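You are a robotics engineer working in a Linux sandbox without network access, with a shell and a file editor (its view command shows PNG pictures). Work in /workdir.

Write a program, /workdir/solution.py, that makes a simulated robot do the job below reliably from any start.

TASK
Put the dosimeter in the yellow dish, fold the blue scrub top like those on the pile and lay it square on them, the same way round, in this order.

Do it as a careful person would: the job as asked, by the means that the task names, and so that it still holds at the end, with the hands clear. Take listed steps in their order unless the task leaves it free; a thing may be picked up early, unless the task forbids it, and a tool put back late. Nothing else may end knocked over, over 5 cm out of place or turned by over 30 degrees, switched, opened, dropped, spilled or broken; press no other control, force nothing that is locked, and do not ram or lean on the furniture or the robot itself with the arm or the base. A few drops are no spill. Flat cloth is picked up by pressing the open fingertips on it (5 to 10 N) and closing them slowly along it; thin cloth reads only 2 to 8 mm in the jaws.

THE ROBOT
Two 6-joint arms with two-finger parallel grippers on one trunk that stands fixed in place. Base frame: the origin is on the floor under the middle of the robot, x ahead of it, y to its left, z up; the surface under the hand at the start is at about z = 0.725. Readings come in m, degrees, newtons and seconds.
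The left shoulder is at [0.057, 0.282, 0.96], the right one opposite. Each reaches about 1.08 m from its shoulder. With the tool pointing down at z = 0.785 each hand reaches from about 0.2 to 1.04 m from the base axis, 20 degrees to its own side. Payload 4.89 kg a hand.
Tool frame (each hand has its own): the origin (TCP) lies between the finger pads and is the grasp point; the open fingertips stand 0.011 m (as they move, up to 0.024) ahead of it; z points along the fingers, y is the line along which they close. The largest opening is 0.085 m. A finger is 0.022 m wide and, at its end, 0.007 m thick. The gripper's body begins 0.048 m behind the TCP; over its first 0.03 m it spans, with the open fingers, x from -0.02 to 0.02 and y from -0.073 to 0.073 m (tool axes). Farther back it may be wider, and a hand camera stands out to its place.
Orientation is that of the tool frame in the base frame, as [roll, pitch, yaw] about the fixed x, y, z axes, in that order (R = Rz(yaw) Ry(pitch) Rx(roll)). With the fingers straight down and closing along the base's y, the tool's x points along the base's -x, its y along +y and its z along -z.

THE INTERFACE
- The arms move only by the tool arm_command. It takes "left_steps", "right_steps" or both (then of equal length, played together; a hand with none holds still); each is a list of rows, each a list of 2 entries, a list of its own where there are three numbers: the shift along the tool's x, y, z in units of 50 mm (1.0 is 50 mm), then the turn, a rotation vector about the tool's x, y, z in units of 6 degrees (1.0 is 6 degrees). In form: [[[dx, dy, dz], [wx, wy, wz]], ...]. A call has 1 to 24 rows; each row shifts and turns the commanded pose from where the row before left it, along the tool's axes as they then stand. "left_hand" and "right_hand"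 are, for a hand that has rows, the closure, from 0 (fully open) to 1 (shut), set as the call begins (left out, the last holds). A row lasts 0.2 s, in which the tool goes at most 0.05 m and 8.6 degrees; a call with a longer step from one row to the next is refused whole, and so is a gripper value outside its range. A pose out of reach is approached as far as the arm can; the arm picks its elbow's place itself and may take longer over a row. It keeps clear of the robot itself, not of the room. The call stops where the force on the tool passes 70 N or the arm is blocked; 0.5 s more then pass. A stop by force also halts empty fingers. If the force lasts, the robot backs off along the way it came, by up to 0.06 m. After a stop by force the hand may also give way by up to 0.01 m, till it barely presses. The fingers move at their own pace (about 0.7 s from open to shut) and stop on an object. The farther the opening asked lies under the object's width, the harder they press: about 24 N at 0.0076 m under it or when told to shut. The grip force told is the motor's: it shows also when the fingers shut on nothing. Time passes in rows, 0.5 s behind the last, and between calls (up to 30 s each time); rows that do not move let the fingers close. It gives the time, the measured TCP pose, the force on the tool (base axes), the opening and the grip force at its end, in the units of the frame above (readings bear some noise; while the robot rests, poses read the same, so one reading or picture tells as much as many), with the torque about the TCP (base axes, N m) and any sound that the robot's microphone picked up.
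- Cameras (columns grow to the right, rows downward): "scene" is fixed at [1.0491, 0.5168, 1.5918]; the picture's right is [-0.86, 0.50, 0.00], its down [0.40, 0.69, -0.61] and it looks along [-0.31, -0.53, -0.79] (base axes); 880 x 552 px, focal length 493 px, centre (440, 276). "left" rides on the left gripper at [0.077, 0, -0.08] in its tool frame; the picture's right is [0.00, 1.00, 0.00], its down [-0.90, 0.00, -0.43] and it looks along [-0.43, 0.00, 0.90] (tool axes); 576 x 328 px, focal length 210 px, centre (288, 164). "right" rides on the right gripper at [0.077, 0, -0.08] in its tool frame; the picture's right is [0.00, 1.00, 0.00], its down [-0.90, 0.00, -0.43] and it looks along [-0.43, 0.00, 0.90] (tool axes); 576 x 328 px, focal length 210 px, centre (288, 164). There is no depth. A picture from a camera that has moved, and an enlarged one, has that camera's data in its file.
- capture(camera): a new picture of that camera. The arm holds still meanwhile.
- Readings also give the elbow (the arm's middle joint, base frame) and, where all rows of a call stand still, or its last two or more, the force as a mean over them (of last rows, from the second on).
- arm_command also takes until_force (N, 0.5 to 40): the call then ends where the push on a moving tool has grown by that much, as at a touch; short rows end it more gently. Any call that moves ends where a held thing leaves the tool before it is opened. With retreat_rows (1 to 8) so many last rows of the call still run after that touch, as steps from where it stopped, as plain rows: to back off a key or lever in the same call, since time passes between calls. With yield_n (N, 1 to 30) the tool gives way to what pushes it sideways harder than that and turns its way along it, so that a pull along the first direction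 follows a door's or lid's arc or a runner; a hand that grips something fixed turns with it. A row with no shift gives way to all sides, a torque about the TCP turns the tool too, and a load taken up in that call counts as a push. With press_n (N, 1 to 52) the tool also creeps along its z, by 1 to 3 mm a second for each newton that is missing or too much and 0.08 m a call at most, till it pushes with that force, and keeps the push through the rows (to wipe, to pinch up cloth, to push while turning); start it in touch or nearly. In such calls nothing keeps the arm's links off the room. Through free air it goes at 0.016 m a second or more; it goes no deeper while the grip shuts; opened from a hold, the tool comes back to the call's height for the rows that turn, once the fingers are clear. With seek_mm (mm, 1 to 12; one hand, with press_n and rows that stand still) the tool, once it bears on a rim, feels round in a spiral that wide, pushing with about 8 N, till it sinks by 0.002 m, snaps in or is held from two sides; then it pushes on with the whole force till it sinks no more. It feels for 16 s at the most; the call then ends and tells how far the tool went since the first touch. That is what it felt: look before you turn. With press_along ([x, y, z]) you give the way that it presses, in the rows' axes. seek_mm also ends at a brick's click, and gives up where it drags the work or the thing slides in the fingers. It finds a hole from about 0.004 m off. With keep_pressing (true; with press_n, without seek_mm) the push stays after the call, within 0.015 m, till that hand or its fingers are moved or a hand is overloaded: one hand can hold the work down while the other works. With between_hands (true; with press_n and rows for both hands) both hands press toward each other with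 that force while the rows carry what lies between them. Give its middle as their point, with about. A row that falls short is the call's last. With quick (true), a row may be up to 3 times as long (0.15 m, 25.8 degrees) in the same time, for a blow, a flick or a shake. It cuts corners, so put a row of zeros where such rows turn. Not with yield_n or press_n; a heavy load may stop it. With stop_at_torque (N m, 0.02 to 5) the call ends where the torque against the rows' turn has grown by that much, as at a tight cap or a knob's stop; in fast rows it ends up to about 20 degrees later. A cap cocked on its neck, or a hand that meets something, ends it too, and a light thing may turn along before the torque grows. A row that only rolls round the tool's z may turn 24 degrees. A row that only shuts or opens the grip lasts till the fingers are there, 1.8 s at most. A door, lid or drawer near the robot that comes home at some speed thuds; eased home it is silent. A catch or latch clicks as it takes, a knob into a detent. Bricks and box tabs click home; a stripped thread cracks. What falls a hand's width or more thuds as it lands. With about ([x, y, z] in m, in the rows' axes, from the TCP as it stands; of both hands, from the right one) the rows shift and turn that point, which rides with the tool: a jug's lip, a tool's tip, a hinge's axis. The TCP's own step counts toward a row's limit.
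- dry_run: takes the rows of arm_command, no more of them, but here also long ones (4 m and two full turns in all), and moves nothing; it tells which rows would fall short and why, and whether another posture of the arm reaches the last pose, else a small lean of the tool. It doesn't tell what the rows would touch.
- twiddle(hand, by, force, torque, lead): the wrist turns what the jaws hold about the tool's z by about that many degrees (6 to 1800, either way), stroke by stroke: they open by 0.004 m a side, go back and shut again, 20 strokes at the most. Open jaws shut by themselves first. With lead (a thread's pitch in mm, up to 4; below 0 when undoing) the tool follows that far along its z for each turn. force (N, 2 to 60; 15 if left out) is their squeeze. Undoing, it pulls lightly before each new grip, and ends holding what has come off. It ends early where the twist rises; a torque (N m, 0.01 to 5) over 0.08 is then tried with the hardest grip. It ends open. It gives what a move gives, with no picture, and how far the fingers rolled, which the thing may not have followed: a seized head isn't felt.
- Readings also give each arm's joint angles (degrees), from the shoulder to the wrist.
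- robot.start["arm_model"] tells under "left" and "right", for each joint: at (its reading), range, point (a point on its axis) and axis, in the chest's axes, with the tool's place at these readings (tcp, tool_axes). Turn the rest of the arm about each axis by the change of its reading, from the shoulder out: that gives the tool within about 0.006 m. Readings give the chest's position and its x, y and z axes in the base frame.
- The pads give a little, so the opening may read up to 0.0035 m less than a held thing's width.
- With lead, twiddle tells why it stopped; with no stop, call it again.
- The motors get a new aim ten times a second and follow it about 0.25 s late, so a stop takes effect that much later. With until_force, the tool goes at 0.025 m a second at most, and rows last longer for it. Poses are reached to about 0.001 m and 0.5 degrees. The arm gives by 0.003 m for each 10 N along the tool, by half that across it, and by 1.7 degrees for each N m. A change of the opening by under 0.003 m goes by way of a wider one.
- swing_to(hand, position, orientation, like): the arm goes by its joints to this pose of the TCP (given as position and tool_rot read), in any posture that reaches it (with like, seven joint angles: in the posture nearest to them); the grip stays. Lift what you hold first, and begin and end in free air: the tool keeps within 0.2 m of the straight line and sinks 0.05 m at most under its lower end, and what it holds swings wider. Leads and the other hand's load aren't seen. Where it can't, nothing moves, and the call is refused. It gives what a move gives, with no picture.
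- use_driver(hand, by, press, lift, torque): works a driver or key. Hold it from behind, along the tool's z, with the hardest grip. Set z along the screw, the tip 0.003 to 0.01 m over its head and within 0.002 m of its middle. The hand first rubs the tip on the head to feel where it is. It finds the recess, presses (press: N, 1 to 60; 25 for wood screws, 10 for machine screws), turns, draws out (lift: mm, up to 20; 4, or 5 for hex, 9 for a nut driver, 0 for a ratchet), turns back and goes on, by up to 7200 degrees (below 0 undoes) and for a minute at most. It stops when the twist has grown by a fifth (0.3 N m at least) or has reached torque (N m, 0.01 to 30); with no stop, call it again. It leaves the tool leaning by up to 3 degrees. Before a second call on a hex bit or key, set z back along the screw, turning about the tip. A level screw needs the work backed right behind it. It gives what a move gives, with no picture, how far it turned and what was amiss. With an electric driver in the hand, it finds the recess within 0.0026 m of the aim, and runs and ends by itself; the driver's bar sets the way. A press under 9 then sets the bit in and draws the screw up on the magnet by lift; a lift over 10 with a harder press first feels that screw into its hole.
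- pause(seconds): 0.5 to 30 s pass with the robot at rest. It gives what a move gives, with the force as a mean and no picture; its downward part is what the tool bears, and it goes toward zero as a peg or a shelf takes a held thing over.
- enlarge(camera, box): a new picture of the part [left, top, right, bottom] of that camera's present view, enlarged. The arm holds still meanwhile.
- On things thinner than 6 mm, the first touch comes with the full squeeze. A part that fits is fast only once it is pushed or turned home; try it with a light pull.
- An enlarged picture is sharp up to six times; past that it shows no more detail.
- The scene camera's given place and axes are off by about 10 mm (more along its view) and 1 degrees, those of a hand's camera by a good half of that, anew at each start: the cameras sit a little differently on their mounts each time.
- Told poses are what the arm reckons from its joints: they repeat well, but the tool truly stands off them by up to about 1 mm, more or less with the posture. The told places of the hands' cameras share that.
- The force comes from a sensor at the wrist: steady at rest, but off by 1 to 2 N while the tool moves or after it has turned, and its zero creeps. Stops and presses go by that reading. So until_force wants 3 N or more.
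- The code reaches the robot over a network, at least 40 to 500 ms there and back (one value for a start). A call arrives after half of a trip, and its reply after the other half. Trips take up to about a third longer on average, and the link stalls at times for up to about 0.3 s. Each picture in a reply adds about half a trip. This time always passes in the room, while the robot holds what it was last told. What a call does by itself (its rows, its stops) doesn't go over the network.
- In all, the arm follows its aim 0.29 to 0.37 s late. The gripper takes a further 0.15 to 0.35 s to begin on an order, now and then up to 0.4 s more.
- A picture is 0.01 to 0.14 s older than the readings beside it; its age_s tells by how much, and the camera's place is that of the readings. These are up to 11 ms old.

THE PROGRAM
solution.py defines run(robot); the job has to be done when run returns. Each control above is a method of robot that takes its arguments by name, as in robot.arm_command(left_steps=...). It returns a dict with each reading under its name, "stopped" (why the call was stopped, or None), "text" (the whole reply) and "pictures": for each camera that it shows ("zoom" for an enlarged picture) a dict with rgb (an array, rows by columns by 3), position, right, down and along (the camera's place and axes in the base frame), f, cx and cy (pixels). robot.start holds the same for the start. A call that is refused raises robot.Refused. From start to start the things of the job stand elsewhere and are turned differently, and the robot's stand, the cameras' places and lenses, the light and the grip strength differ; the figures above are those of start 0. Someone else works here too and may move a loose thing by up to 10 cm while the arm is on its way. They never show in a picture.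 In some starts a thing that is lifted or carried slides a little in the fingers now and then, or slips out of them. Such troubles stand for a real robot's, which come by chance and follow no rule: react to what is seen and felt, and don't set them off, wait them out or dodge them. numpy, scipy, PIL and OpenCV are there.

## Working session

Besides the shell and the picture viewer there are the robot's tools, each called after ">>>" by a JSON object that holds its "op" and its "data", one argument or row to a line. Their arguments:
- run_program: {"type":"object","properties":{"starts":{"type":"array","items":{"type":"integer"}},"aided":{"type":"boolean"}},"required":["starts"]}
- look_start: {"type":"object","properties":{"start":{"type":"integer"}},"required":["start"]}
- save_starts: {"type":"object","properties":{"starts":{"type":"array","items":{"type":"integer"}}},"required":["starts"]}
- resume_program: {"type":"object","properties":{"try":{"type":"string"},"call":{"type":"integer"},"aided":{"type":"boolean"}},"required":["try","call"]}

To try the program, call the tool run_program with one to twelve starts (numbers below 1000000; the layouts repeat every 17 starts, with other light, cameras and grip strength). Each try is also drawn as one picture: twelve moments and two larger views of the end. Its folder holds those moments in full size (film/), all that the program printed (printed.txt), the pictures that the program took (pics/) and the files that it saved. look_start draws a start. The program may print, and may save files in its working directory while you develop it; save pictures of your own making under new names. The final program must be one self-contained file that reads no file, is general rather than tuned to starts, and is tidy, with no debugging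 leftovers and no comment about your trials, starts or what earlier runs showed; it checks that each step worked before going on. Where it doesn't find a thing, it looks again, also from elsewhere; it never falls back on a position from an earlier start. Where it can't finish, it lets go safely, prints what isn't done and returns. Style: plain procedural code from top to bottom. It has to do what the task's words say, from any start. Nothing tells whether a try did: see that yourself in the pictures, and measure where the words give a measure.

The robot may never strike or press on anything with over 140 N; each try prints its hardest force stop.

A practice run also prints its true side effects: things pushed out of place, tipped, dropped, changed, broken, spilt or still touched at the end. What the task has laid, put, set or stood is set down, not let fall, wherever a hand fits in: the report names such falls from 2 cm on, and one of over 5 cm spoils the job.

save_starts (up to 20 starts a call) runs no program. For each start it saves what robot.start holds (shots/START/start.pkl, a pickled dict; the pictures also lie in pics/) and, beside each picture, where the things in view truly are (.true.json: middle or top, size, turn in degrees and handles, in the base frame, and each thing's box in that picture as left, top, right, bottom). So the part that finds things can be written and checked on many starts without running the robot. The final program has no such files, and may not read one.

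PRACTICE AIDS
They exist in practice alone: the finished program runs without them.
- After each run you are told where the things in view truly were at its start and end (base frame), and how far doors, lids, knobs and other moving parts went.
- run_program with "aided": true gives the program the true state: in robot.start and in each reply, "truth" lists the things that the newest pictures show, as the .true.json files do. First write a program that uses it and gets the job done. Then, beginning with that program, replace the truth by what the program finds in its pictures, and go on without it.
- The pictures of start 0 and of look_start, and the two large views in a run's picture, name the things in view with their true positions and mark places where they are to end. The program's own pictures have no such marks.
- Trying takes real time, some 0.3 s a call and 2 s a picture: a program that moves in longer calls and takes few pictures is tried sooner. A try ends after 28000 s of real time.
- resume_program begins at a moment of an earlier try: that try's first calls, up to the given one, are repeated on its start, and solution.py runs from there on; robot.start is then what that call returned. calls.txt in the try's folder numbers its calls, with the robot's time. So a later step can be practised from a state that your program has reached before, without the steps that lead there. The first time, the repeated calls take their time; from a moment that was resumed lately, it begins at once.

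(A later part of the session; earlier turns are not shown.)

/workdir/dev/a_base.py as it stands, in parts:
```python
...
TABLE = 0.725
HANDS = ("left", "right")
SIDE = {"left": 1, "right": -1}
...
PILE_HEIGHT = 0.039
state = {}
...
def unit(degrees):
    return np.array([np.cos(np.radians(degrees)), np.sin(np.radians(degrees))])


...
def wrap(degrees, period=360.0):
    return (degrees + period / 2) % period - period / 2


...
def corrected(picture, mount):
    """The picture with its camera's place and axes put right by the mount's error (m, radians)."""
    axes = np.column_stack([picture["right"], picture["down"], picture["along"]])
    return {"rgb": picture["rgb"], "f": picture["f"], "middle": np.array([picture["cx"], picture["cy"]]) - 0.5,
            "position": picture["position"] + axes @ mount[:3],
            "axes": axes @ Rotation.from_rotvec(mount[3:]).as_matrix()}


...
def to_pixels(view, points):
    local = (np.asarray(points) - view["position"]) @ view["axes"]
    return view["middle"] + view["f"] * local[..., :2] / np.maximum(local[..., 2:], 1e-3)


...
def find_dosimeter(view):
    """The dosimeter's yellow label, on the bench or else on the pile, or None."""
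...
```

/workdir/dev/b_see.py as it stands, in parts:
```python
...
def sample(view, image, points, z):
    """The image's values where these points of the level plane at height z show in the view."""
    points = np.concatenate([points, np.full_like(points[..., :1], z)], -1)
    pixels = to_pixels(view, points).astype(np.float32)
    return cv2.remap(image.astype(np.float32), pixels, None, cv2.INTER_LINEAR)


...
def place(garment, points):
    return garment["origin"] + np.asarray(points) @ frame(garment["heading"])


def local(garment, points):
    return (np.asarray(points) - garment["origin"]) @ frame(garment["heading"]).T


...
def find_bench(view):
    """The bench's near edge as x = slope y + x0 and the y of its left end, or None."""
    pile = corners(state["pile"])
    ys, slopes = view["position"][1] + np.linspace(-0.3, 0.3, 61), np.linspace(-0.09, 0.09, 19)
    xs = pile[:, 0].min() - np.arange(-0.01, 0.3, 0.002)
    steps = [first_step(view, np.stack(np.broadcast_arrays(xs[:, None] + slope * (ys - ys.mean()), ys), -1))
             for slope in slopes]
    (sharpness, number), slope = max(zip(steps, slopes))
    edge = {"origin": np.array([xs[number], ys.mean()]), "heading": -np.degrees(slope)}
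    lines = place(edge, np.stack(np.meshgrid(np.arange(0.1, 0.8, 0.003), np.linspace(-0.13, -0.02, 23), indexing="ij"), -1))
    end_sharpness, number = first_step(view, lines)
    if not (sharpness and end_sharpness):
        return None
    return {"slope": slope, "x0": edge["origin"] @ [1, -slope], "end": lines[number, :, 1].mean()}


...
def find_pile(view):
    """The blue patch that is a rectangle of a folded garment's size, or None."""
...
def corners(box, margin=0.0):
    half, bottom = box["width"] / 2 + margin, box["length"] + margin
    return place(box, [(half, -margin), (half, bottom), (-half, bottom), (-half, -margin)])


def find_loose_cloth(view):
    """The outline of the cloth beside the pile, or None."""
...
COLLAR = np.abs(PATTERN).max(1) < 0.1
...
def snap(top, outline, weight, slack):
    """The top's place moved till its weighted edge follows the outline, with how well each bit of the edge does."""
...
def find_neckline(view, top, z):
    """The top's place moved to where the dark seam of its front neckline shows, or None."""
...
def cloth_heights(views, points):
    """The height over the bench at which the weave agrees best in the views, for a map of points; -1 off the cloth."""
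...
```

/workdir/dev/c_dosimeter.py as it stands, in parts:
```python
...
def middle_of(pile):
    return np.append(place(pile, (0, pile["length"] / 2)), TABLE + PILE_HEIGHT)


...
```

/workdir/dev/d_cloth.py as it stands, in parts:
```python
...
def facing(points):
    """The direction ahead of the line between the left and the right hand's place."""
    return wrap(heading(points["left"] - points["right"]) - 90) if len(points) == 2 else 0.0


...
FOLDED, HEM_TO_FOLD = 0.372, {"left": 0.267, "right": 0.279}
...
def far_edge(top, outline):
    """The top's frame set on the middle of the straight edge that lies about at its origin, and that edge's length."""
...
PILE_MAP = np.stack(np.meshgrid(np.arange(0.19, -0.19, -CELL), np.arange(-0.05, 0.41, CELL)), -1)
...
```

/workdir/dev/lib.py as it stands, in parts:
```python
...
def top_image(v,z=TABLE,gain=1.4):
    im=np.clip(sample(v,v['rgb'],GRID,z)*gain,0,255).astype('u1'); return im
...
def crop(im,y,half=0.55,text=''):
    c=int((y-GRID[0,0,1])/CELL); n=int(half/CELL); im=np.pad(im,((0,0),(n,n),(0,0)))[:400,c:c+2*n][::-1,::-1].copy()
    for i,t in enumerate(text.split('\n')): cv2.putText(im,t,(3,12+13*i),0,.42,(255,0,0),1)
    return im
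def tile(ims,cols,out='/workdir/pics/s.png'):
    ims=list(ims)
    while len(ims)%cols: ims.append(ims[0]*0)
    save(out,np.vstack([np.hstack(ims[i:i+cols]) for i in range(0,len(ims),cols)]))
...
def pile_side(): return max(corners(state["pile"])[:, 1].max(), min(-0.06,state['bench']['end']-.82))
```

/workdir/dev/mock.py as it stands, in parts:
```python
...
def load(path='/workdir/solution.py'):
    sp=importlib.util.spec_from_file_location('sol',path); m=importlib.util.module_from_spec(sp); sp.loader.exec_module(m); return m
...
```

```bash
cd /workdir; cat > dev/clean.py <<'E'
"""helpers for runs of the clean file"""
exec(open('/workdir/dev/lib.py').read())
import re
LAY=json.load(open('/workdir/dev/layouts.json'))
def pics(d):
    out=[]; cam=None
    for f in sorted(glob.glob(d+'/pics/*.png'),key=lambda f:int(os.path.basename(f).split('_')[0])):
        n,k=os.path.basename(f)[:-4].split('_')
        if n=='000': continue
        if k!='zoom': cam=k
        out.append((int(n),cam+'Z'*(k=='zoom'),f))
    return out
def setup(d):
    P=pics(d); l=LAY[str(int(d.split('start')[-1])%17)]; state.clear()
    state['pile']={'origin':np.array(l['c'])+0.18*unit(l['yaw']),'heading':l['yaw'],'width':.28,'length':.363}
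    state['bench']=dict(slope=0,x0=l['xe'],end=l['end']); state['mount']={}
    for h in HANDS:
        S=[]
        for n,k,f in [p for p in P if p[1]==h+'Z' and p[0]<64][-6:]:
            p=load(f); v=corrected(p,np.zeros(6)); x=find_dosimeter(v)
            if x: t=np.append(x['centre'],x['z']); S.append((p,to_pixels(v,t)))
        def misses(g): return np.concatenate([np.ravel([(to_pixels(corrected(p,g[:6]),np.append(g[6:],t[2]))-px)/p['f'] for p,px in S])/.002,g[:3]/.006,g[3:6]/.01])
        state['mount'][h]=least_squares(misses,np.append(np.zeros(6),t[:2])).x[:6]
    return P,l
def CV(p): return corrected(load(p[2]),state['mount'][p[1].rstrip('Z')])
def sharp(im):
    g=cv2.GaussianBlur(im.astype('f4'),(0,0),0.8); return np.clip(g+1.2*(g-cv2.GaussianBlur(g,(0,0),5)),0,255).astype('u1')
E
cat > dev/fin.py <<'E'
"""fin.py rundirs: the last scan of clean runs"""
exec(open('/workdir/dev/clean.py').read())
np.set_printoptions(precision=1,suppress=True,linewidth=200); ims=[]; K=1.5
for d in sys.argv[1:]:
    P,l=setup(d); Z=[p for p in P if p[1]=='rightZ'][-3:]; lz=[p for p in P if p[1]=='leftZ'][-1][0]
    pile=find_pile(CV([p for p in P if p[1]=='right' and p[0]<lz][-1])) or next(filter(None,(find_pile(CV(p)) for p in P[::-1] if p[1]=='right' and p[0]<lz))); state['pile']=pile
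    views=[CV(p) for p in Z]; H=cloth_heights(views,place(pile,PILE_MAP))
    im=cv2.applyColorMap(np.clip((H-.02)/.08*255,0,255).astype('u1'),cv2.COLORMAP_TURBO)[...,::-1]*(H>=0)[...,None]
    rgb=sample(views[0],views[0]['rgb'],place(pile,cv2.resize(PILE_MAP,None,fx=K,fy=K)),TABLE+.052); rgb=sharp(np.clip(rgb*205/np.percentile(rgb,85),0,255))
    px=lambda q:np.round(np.column_stack([.19-q[:,0],q[:,1]+.05])*500*K).astype('i4')
    on=H>PILE_HEIGHT+.003; on[:70]=H[:70]>=0; A,Dn=PILE_MAP[...,0],PILE_MAP[...,1]; w=pile['width']/2; rows=[55,120,185]
    neck=find_neckline(views[0],pile,TABLE+.055); out=np.max([np.abs(A)-w,Dn-pile['length'],-Dn],0)
    print(d[-3:],'L%s R%s near%s neck%s top%.1f out%.1f'%(np.array([A[r][on[r]].max()-w for r in rows])*100,np.array([-A[r][on[r]].min()-w for r in rows])*100,np.array([Dn[:,c][on[:,c]].max()-pile['length'] for c in (45,95,145)])*100,neck and local(pile,neck['origin'])*100,100*np.percentile(H[60:195,35:155],99)-3.9,100*out[H>=0].max()),'pile neck',(place(pile,(0,.016))*1000).round(),'true c',l['c'],local(pile,l['c'])*100)
    for k,x in enumerate((rgb,cv2.resize(np.ascontiguousarray(im),None,fx=K,fy=K))):
        cv2.polylines(x,[px(local(pile,corners(pile)))],True,(255,255,255) if k else (0,255,0),1); cv2.putText(x,d[5:],(3,12),0,.45,(255,0,0),1); ims.append(x)
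tile(ims,6)
E
python3 dev/fin.py runs/021_start{113,103,111,109,102,104,105,106,108,110,112}
```

```text
113 L[ 0.7  0.9 -0.1] R[ 0.3 -1.5 -0.9] near[-0.9  0.1  1.1] neck[-0.9  0.9] top3.3 out1.7 pile neck [1054. -185.] true c [0.9, -0.17] [ 2.9 16.8]
103 L[-0.8 -0.8 -1.8] R[ 0.   0.2 -0.6] near[-1.  -1.2 -1.4] neck[-1.   0.2] top3.3 out0.6 pile neck [1018. -205.] true c [0.854, -0.203] [ 0.3 18. ]
111 L[-0.9 -0.1 -0.5] R[ 0.3 -0.3 -0.9] near[-0.7 -1.1 -0.9] neck[-1.5 -0.4] top3.5 out0.7 pile neck [1073. -320.] true c [0.912, -0.308] [-0.2 17.8]
109 L[-0.7  0.3 -0.3] R[-0.9  0.7 -0.9] near[-0.7 -1.3  0.1] neck[-0.9 -0.1] top3.5 out1.3 pile neck [ 994. -334.] true c [0.822, -0.468] [-14.3  18.1]
102 L[-4.2 -0.4 -0.8] R[ 1.   0.  -0.4] near[-1.  -0.4 -0.2] neck[-0.6  0.3] top3.5 out1.4 pile neck [1008. -211.] true c [0.847, -0.222] [-0.  17.8]
104 L[-1.1 -0.7 -1.3] R[-0.3 -0.7 -2.1] near[-1.1 -0.5 -0.5] neck[-2.8 -1.4] top3.5 out0.3 pile neck [975. -92.] true c [0.815, -0.097] [ 0.1 17.7]
105 L[-0.7 -0.7 -1.5] R[ 0.7  0.7 -0.1] near[-0.8  0.2  1.2] neck[-1.3  0.9] top3.3 out1.4 pile neck [ 982. -294.] true c [0.82, -0.289] [ 0.  17.9]
106 L[-0.8  0.4 -1. ] R[-1.  -2.2 -1.2] near[-1.3 -0.3 -0.9] neck[-0.4  0. ] top3.3 out0.8 pile neck [ 947. -109.] true c [0.786, -0.095] [ 0.4 17.7]
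108 L[-0.5 -0.5 -0.9] R[-0.7  0.7 -0.5] near[-0.4 -0.4  0.6] neck[-1.7  1.2] top3.7 out1.5 pile neck [1037. -272.] true c [0.87, -0.21] [ 5.  18.7]
110 L[-0.9 -0.1 -0.7] R[-0.9 -1.1 -1.1] near[-0.2 -0.4 -0.6] neck[-0.3  0. ] top3.3 out0.3 pile neck [ 954. -146.] true c [0.793, -0.143] [ 0.2 17.7]
112 L[-3.5 -0.9 -1.3] R[-0.7 -1.3 -1.3] near[-0.9 -0.5 -0.3] neck[-0.4 -0.1] top3.5 out-0.1 pile neck [1015. -150.] true c [0.854, -0.153] [ 0.3 17.7]
```

View /workdir/pics/s.png

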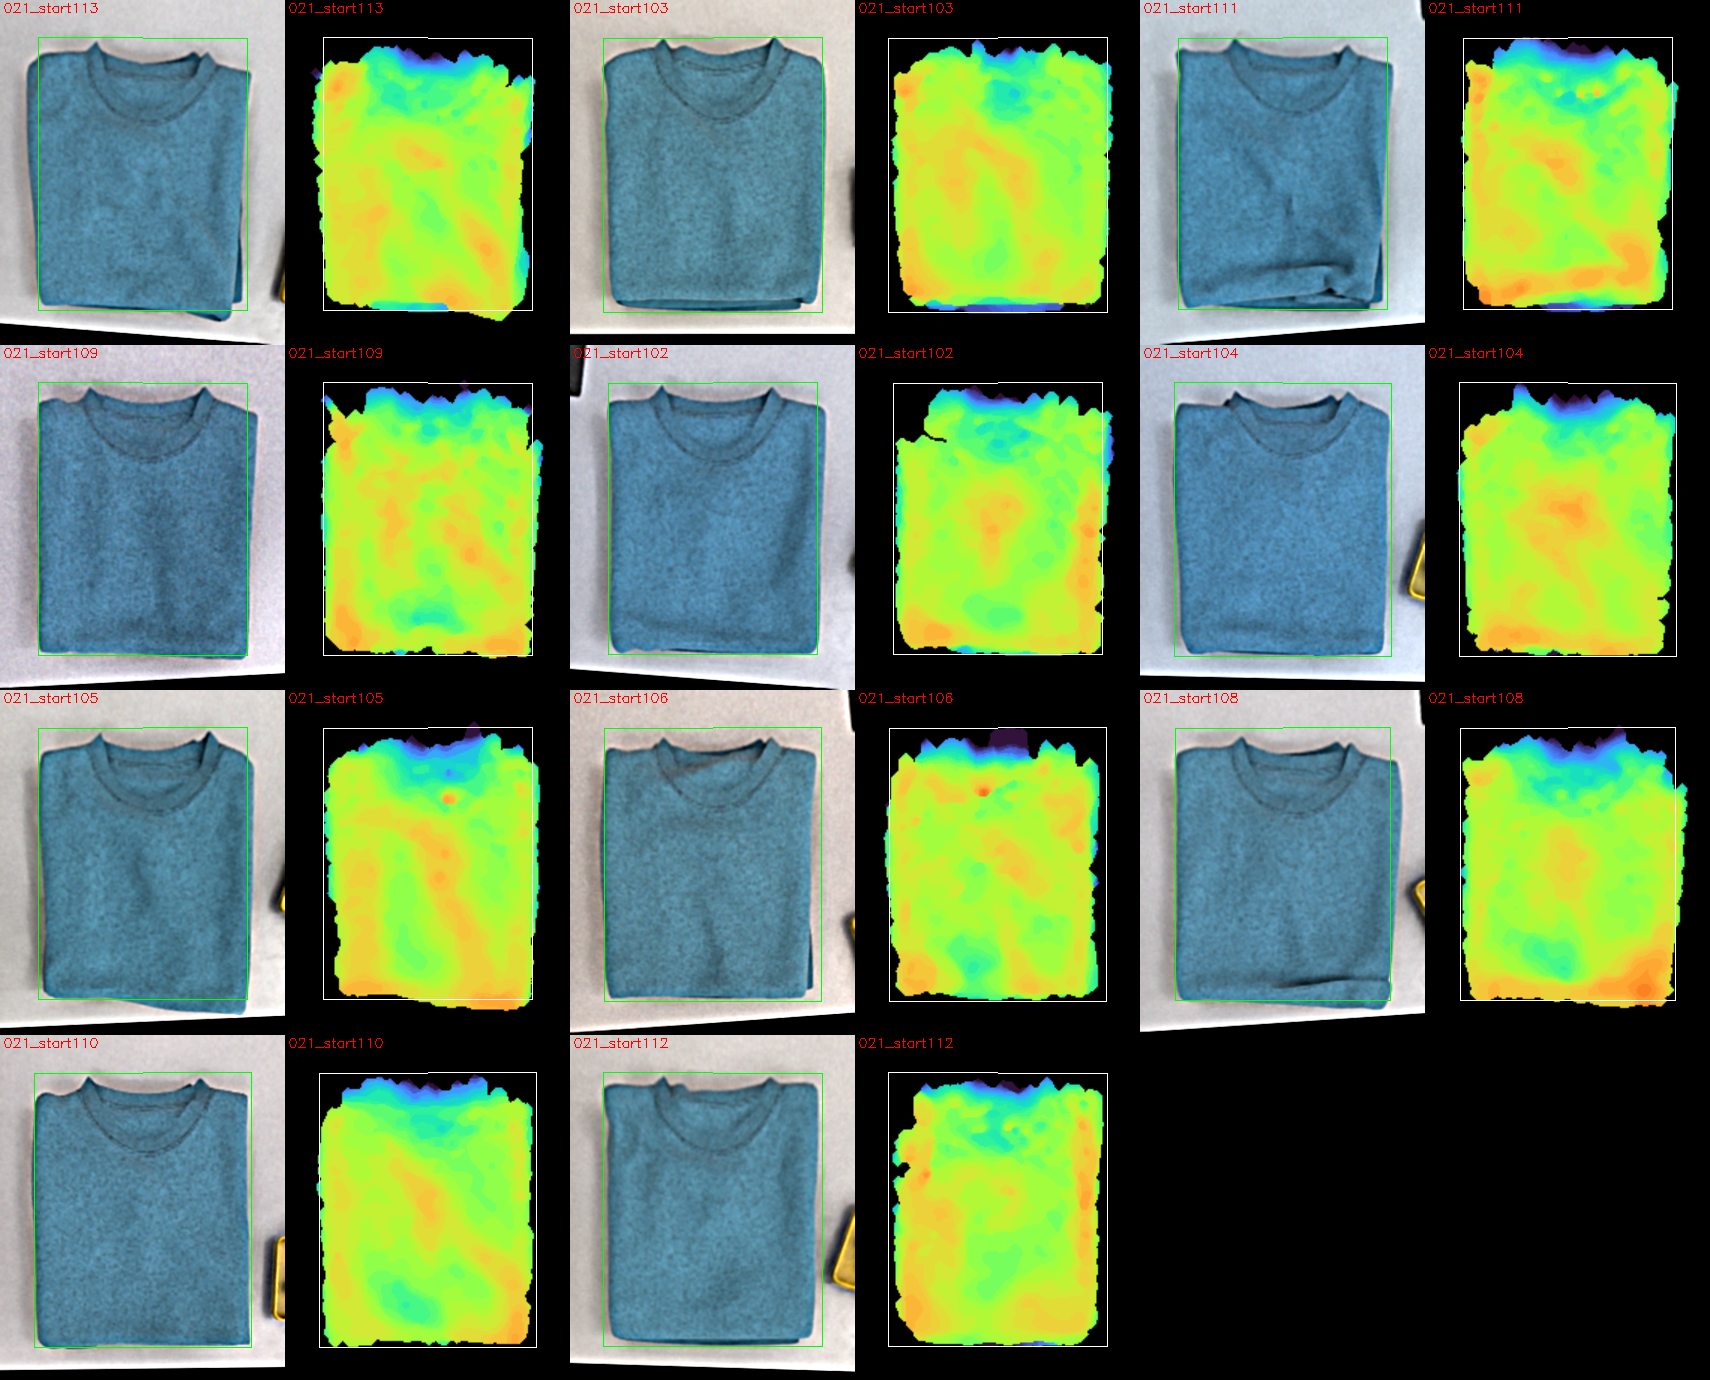

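```bash
cd /workdir; cat > dev/story.py <<'E'
"""story.py cols,percent rundirs: all cloth views of clean runs"""
exec(open('/workdir/dev/clean.py').read())
cols,pc=map(int,sys.argv[1].split(',')); ims=[]
for d in sys.argv[2:]:
    P,l=setup(d)
    for i,p in enumerate(P):
        if p[0]<72 or p[1].endswith('Z'): continue
        j=json.load(open(p[2][:-3]+'json'))
        if j['position'][2]<1.27 or j['position'][1]<l['c'][1]+.12: continue
        im=crop(top_image(CV(p)),pile_side()+.33,.48)[30:370]; im=cv2.resize(im,None,fx=pc/100,fy=pc/100,interpolation=cv2.INTER_AREA)
        cv2.putText(im,'%d%s%s'%(p[0],p[1][0],'Z'*(i+1<len(P) and P[i+1][1]=='leftZ')),(2,im.shape[0]-4),0,.45,(255,255,0),1); ims.append(sharp(im))
    while len(ims)%cols: ims.append(ims[0]*0)
tile(ims,cols); print(len(ims))
E
python3 dev/story.py 9,45 runs/021_start107
```

```text
72
```

View /workdir/pics/s.png

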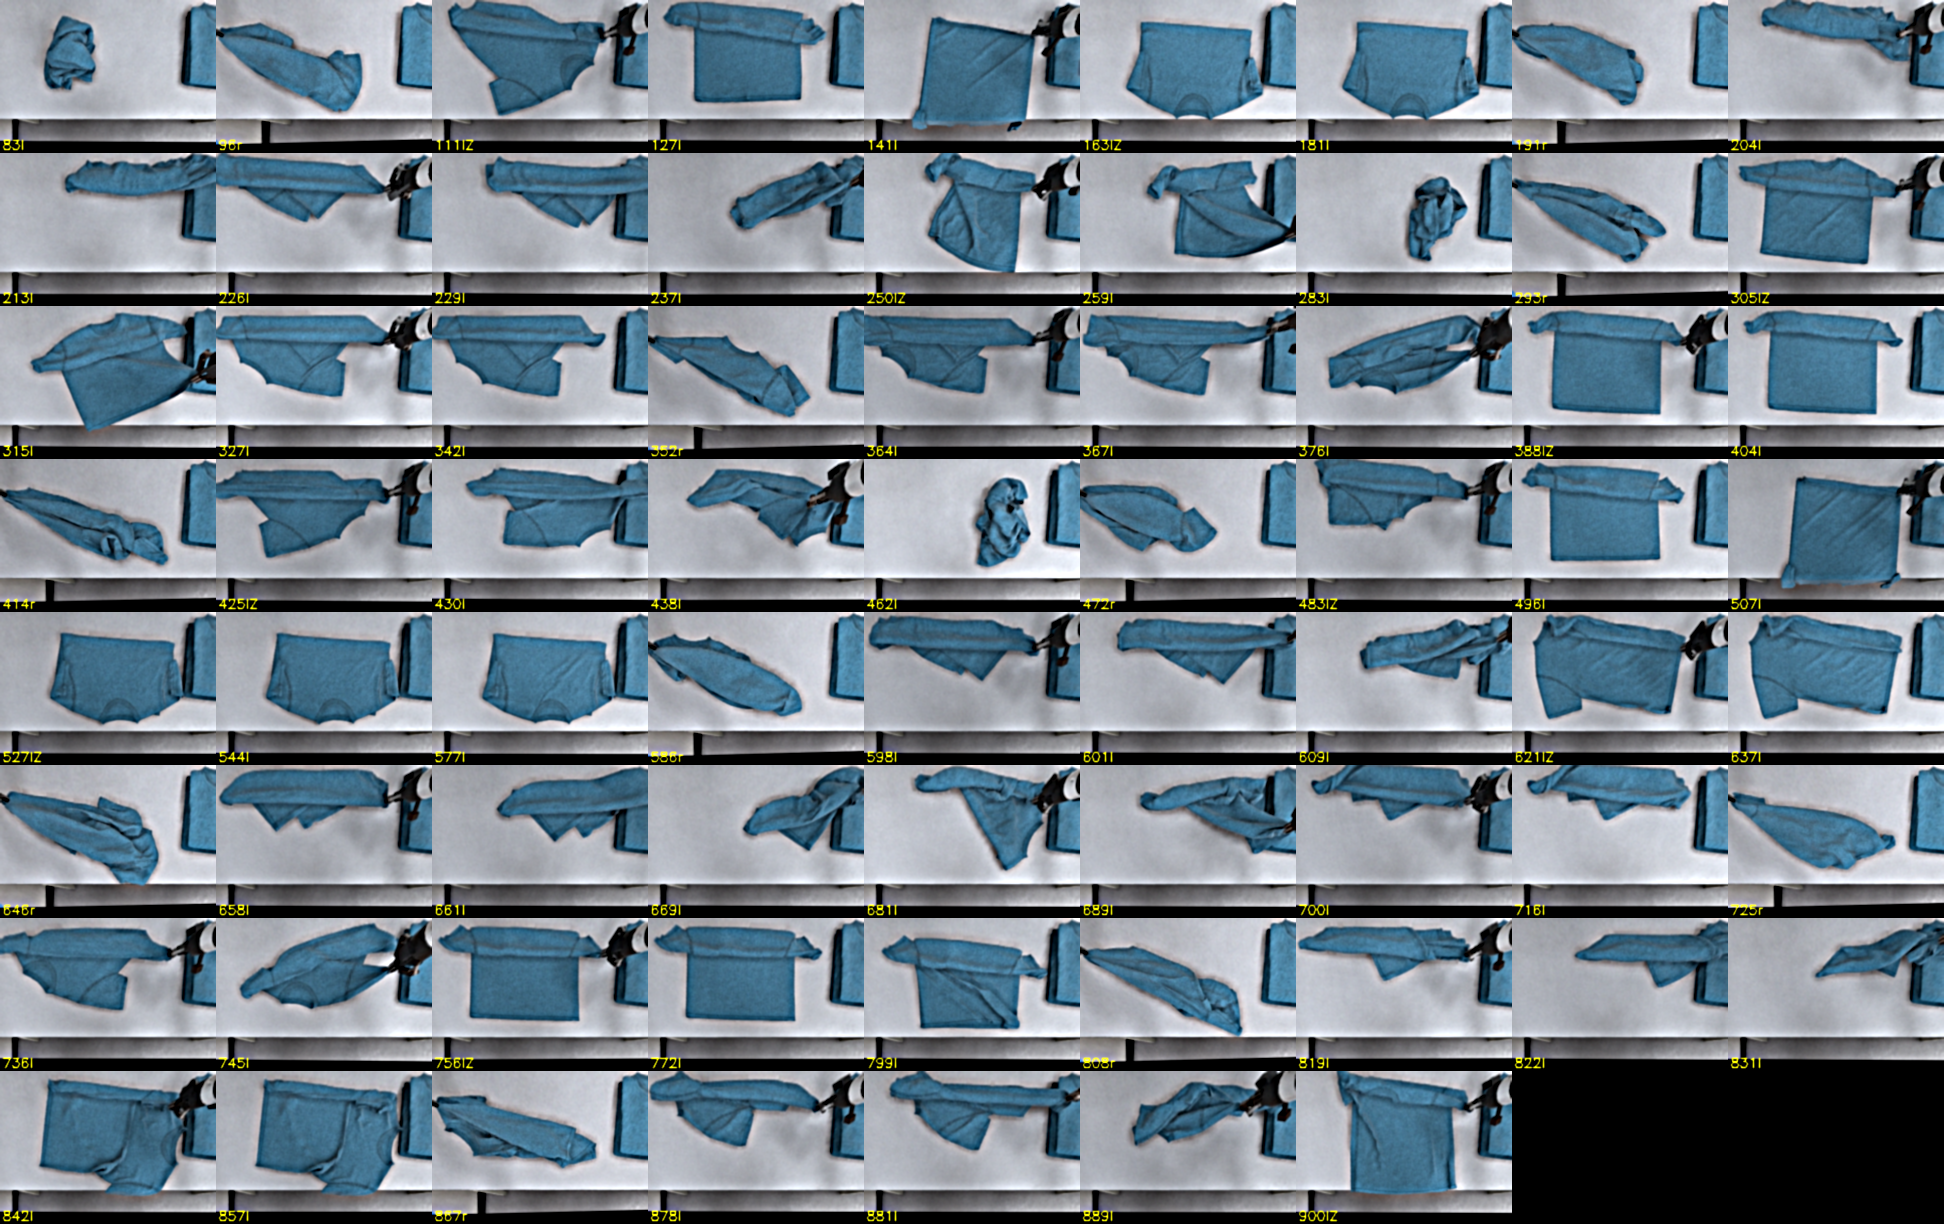

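```bash
cd /workdir; cat > dev/hf2.py <<'E'
exec(open('/workdir/dev/clean.py').read())
for d in sys.argv[1:]:
    P,l=setup(d)
    for i,p in enumerate(P[:-1]):
        if p[0]>100 and p[1]=='left' and P[i+1][1]=='leftZ' and P[i-1][1]=='right' and p[0]-P[i-1][0]<4:
            state['pile']=find_pile(CV(P[i-1])) or state['pile']; o=find_loose_cloth(CV(p))
            e={h:o[np.argmax(o@unit(35*SIDE[h]))] for h in HANDS}; fold=far_edge({'origin':sum(e.values())/2,'heading':facing(e)+180},o)
            top=find_neckline(CV(P[i+1]),dict(origin=place(fold,(0,-FOLDED)),heading=fold['heading']),TABLE+.012)
            s=snap(top,o,COLLAR,.012); a,dn=local(fold,s['origin'])
            print(d[-3:],p[0],'L %.3f aside %.3f w %.3f skew %.1f head %.0f'%(-dn,a,fold['width'],wrap(s['heading']-fold['heading']),fold['heading']),'pile',middle_of(state['pile'])[:2].round(3))
E
python3 dev/hf2.py runs/021_start*; python3 dev/story.py 9,45 runs/021_start{108,111,113}
```

```text
102 166 L 0.363 aside -0.003 w 0.488 skew -2.3 head 176 pile [ 0.844 -0.222]
103 161 L 0.357 aside -0.000 w 0.497 skew -0.8 head 176 pile [ 0.853 -0.203]
104 167 L 0.364 aside 0.003 w 0.490 skew 0.4 head 174 pile [ 0.814 -0.097]
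105 160 L 0.369 aside 0.012 w 0.480 skew 4.8 head 181 pile [ 0.818 -0.289]
106 161 L 0.359 aside -0.006 w 0.493 skew -1.9 head 176 pile [ 0.785 -0.095]
107 163 L 0.411 aside 0.020 w 0.490 skew 1.8 head 175 pile [ 0.926 -0.194]
107 527 L 0.374 aside 0.037 w 0.504 skew 5.8 head 176 pile [ 0.926 -0.194]
108 281 L 0.362 aside 0.004 w 0.498 skew 0.1 head 178 pile [ 0.873 -0.255]
108 728 L 0.376 aside 0.014 w 0.499 skew 1.9 head 178 pile [ 0.872 -0.26 ]
109 191 L 0.367 aside -0.005 w 0.494 skew -0.7 head 181 pile [ 0.829 -0.325]
110 160 L 0.369 aside -0.001 w 0.491 skew 0.1 head 179 pile [ 0.792 -0.143]
111 163 L 0.364 aside -0.015 w 0.489 skew -3.4 head 181 pile [ 0.909 -0.306]
112 180 L 0.362 aside -0.017 w 0.494 skew -4.4 head 171 pile [ 0.853 -0.153]
113 168 L 0.367 aside 0.002 w 0.494 skew 0.3 head 169 pile [ 0.889 -0.2  ]
72
```

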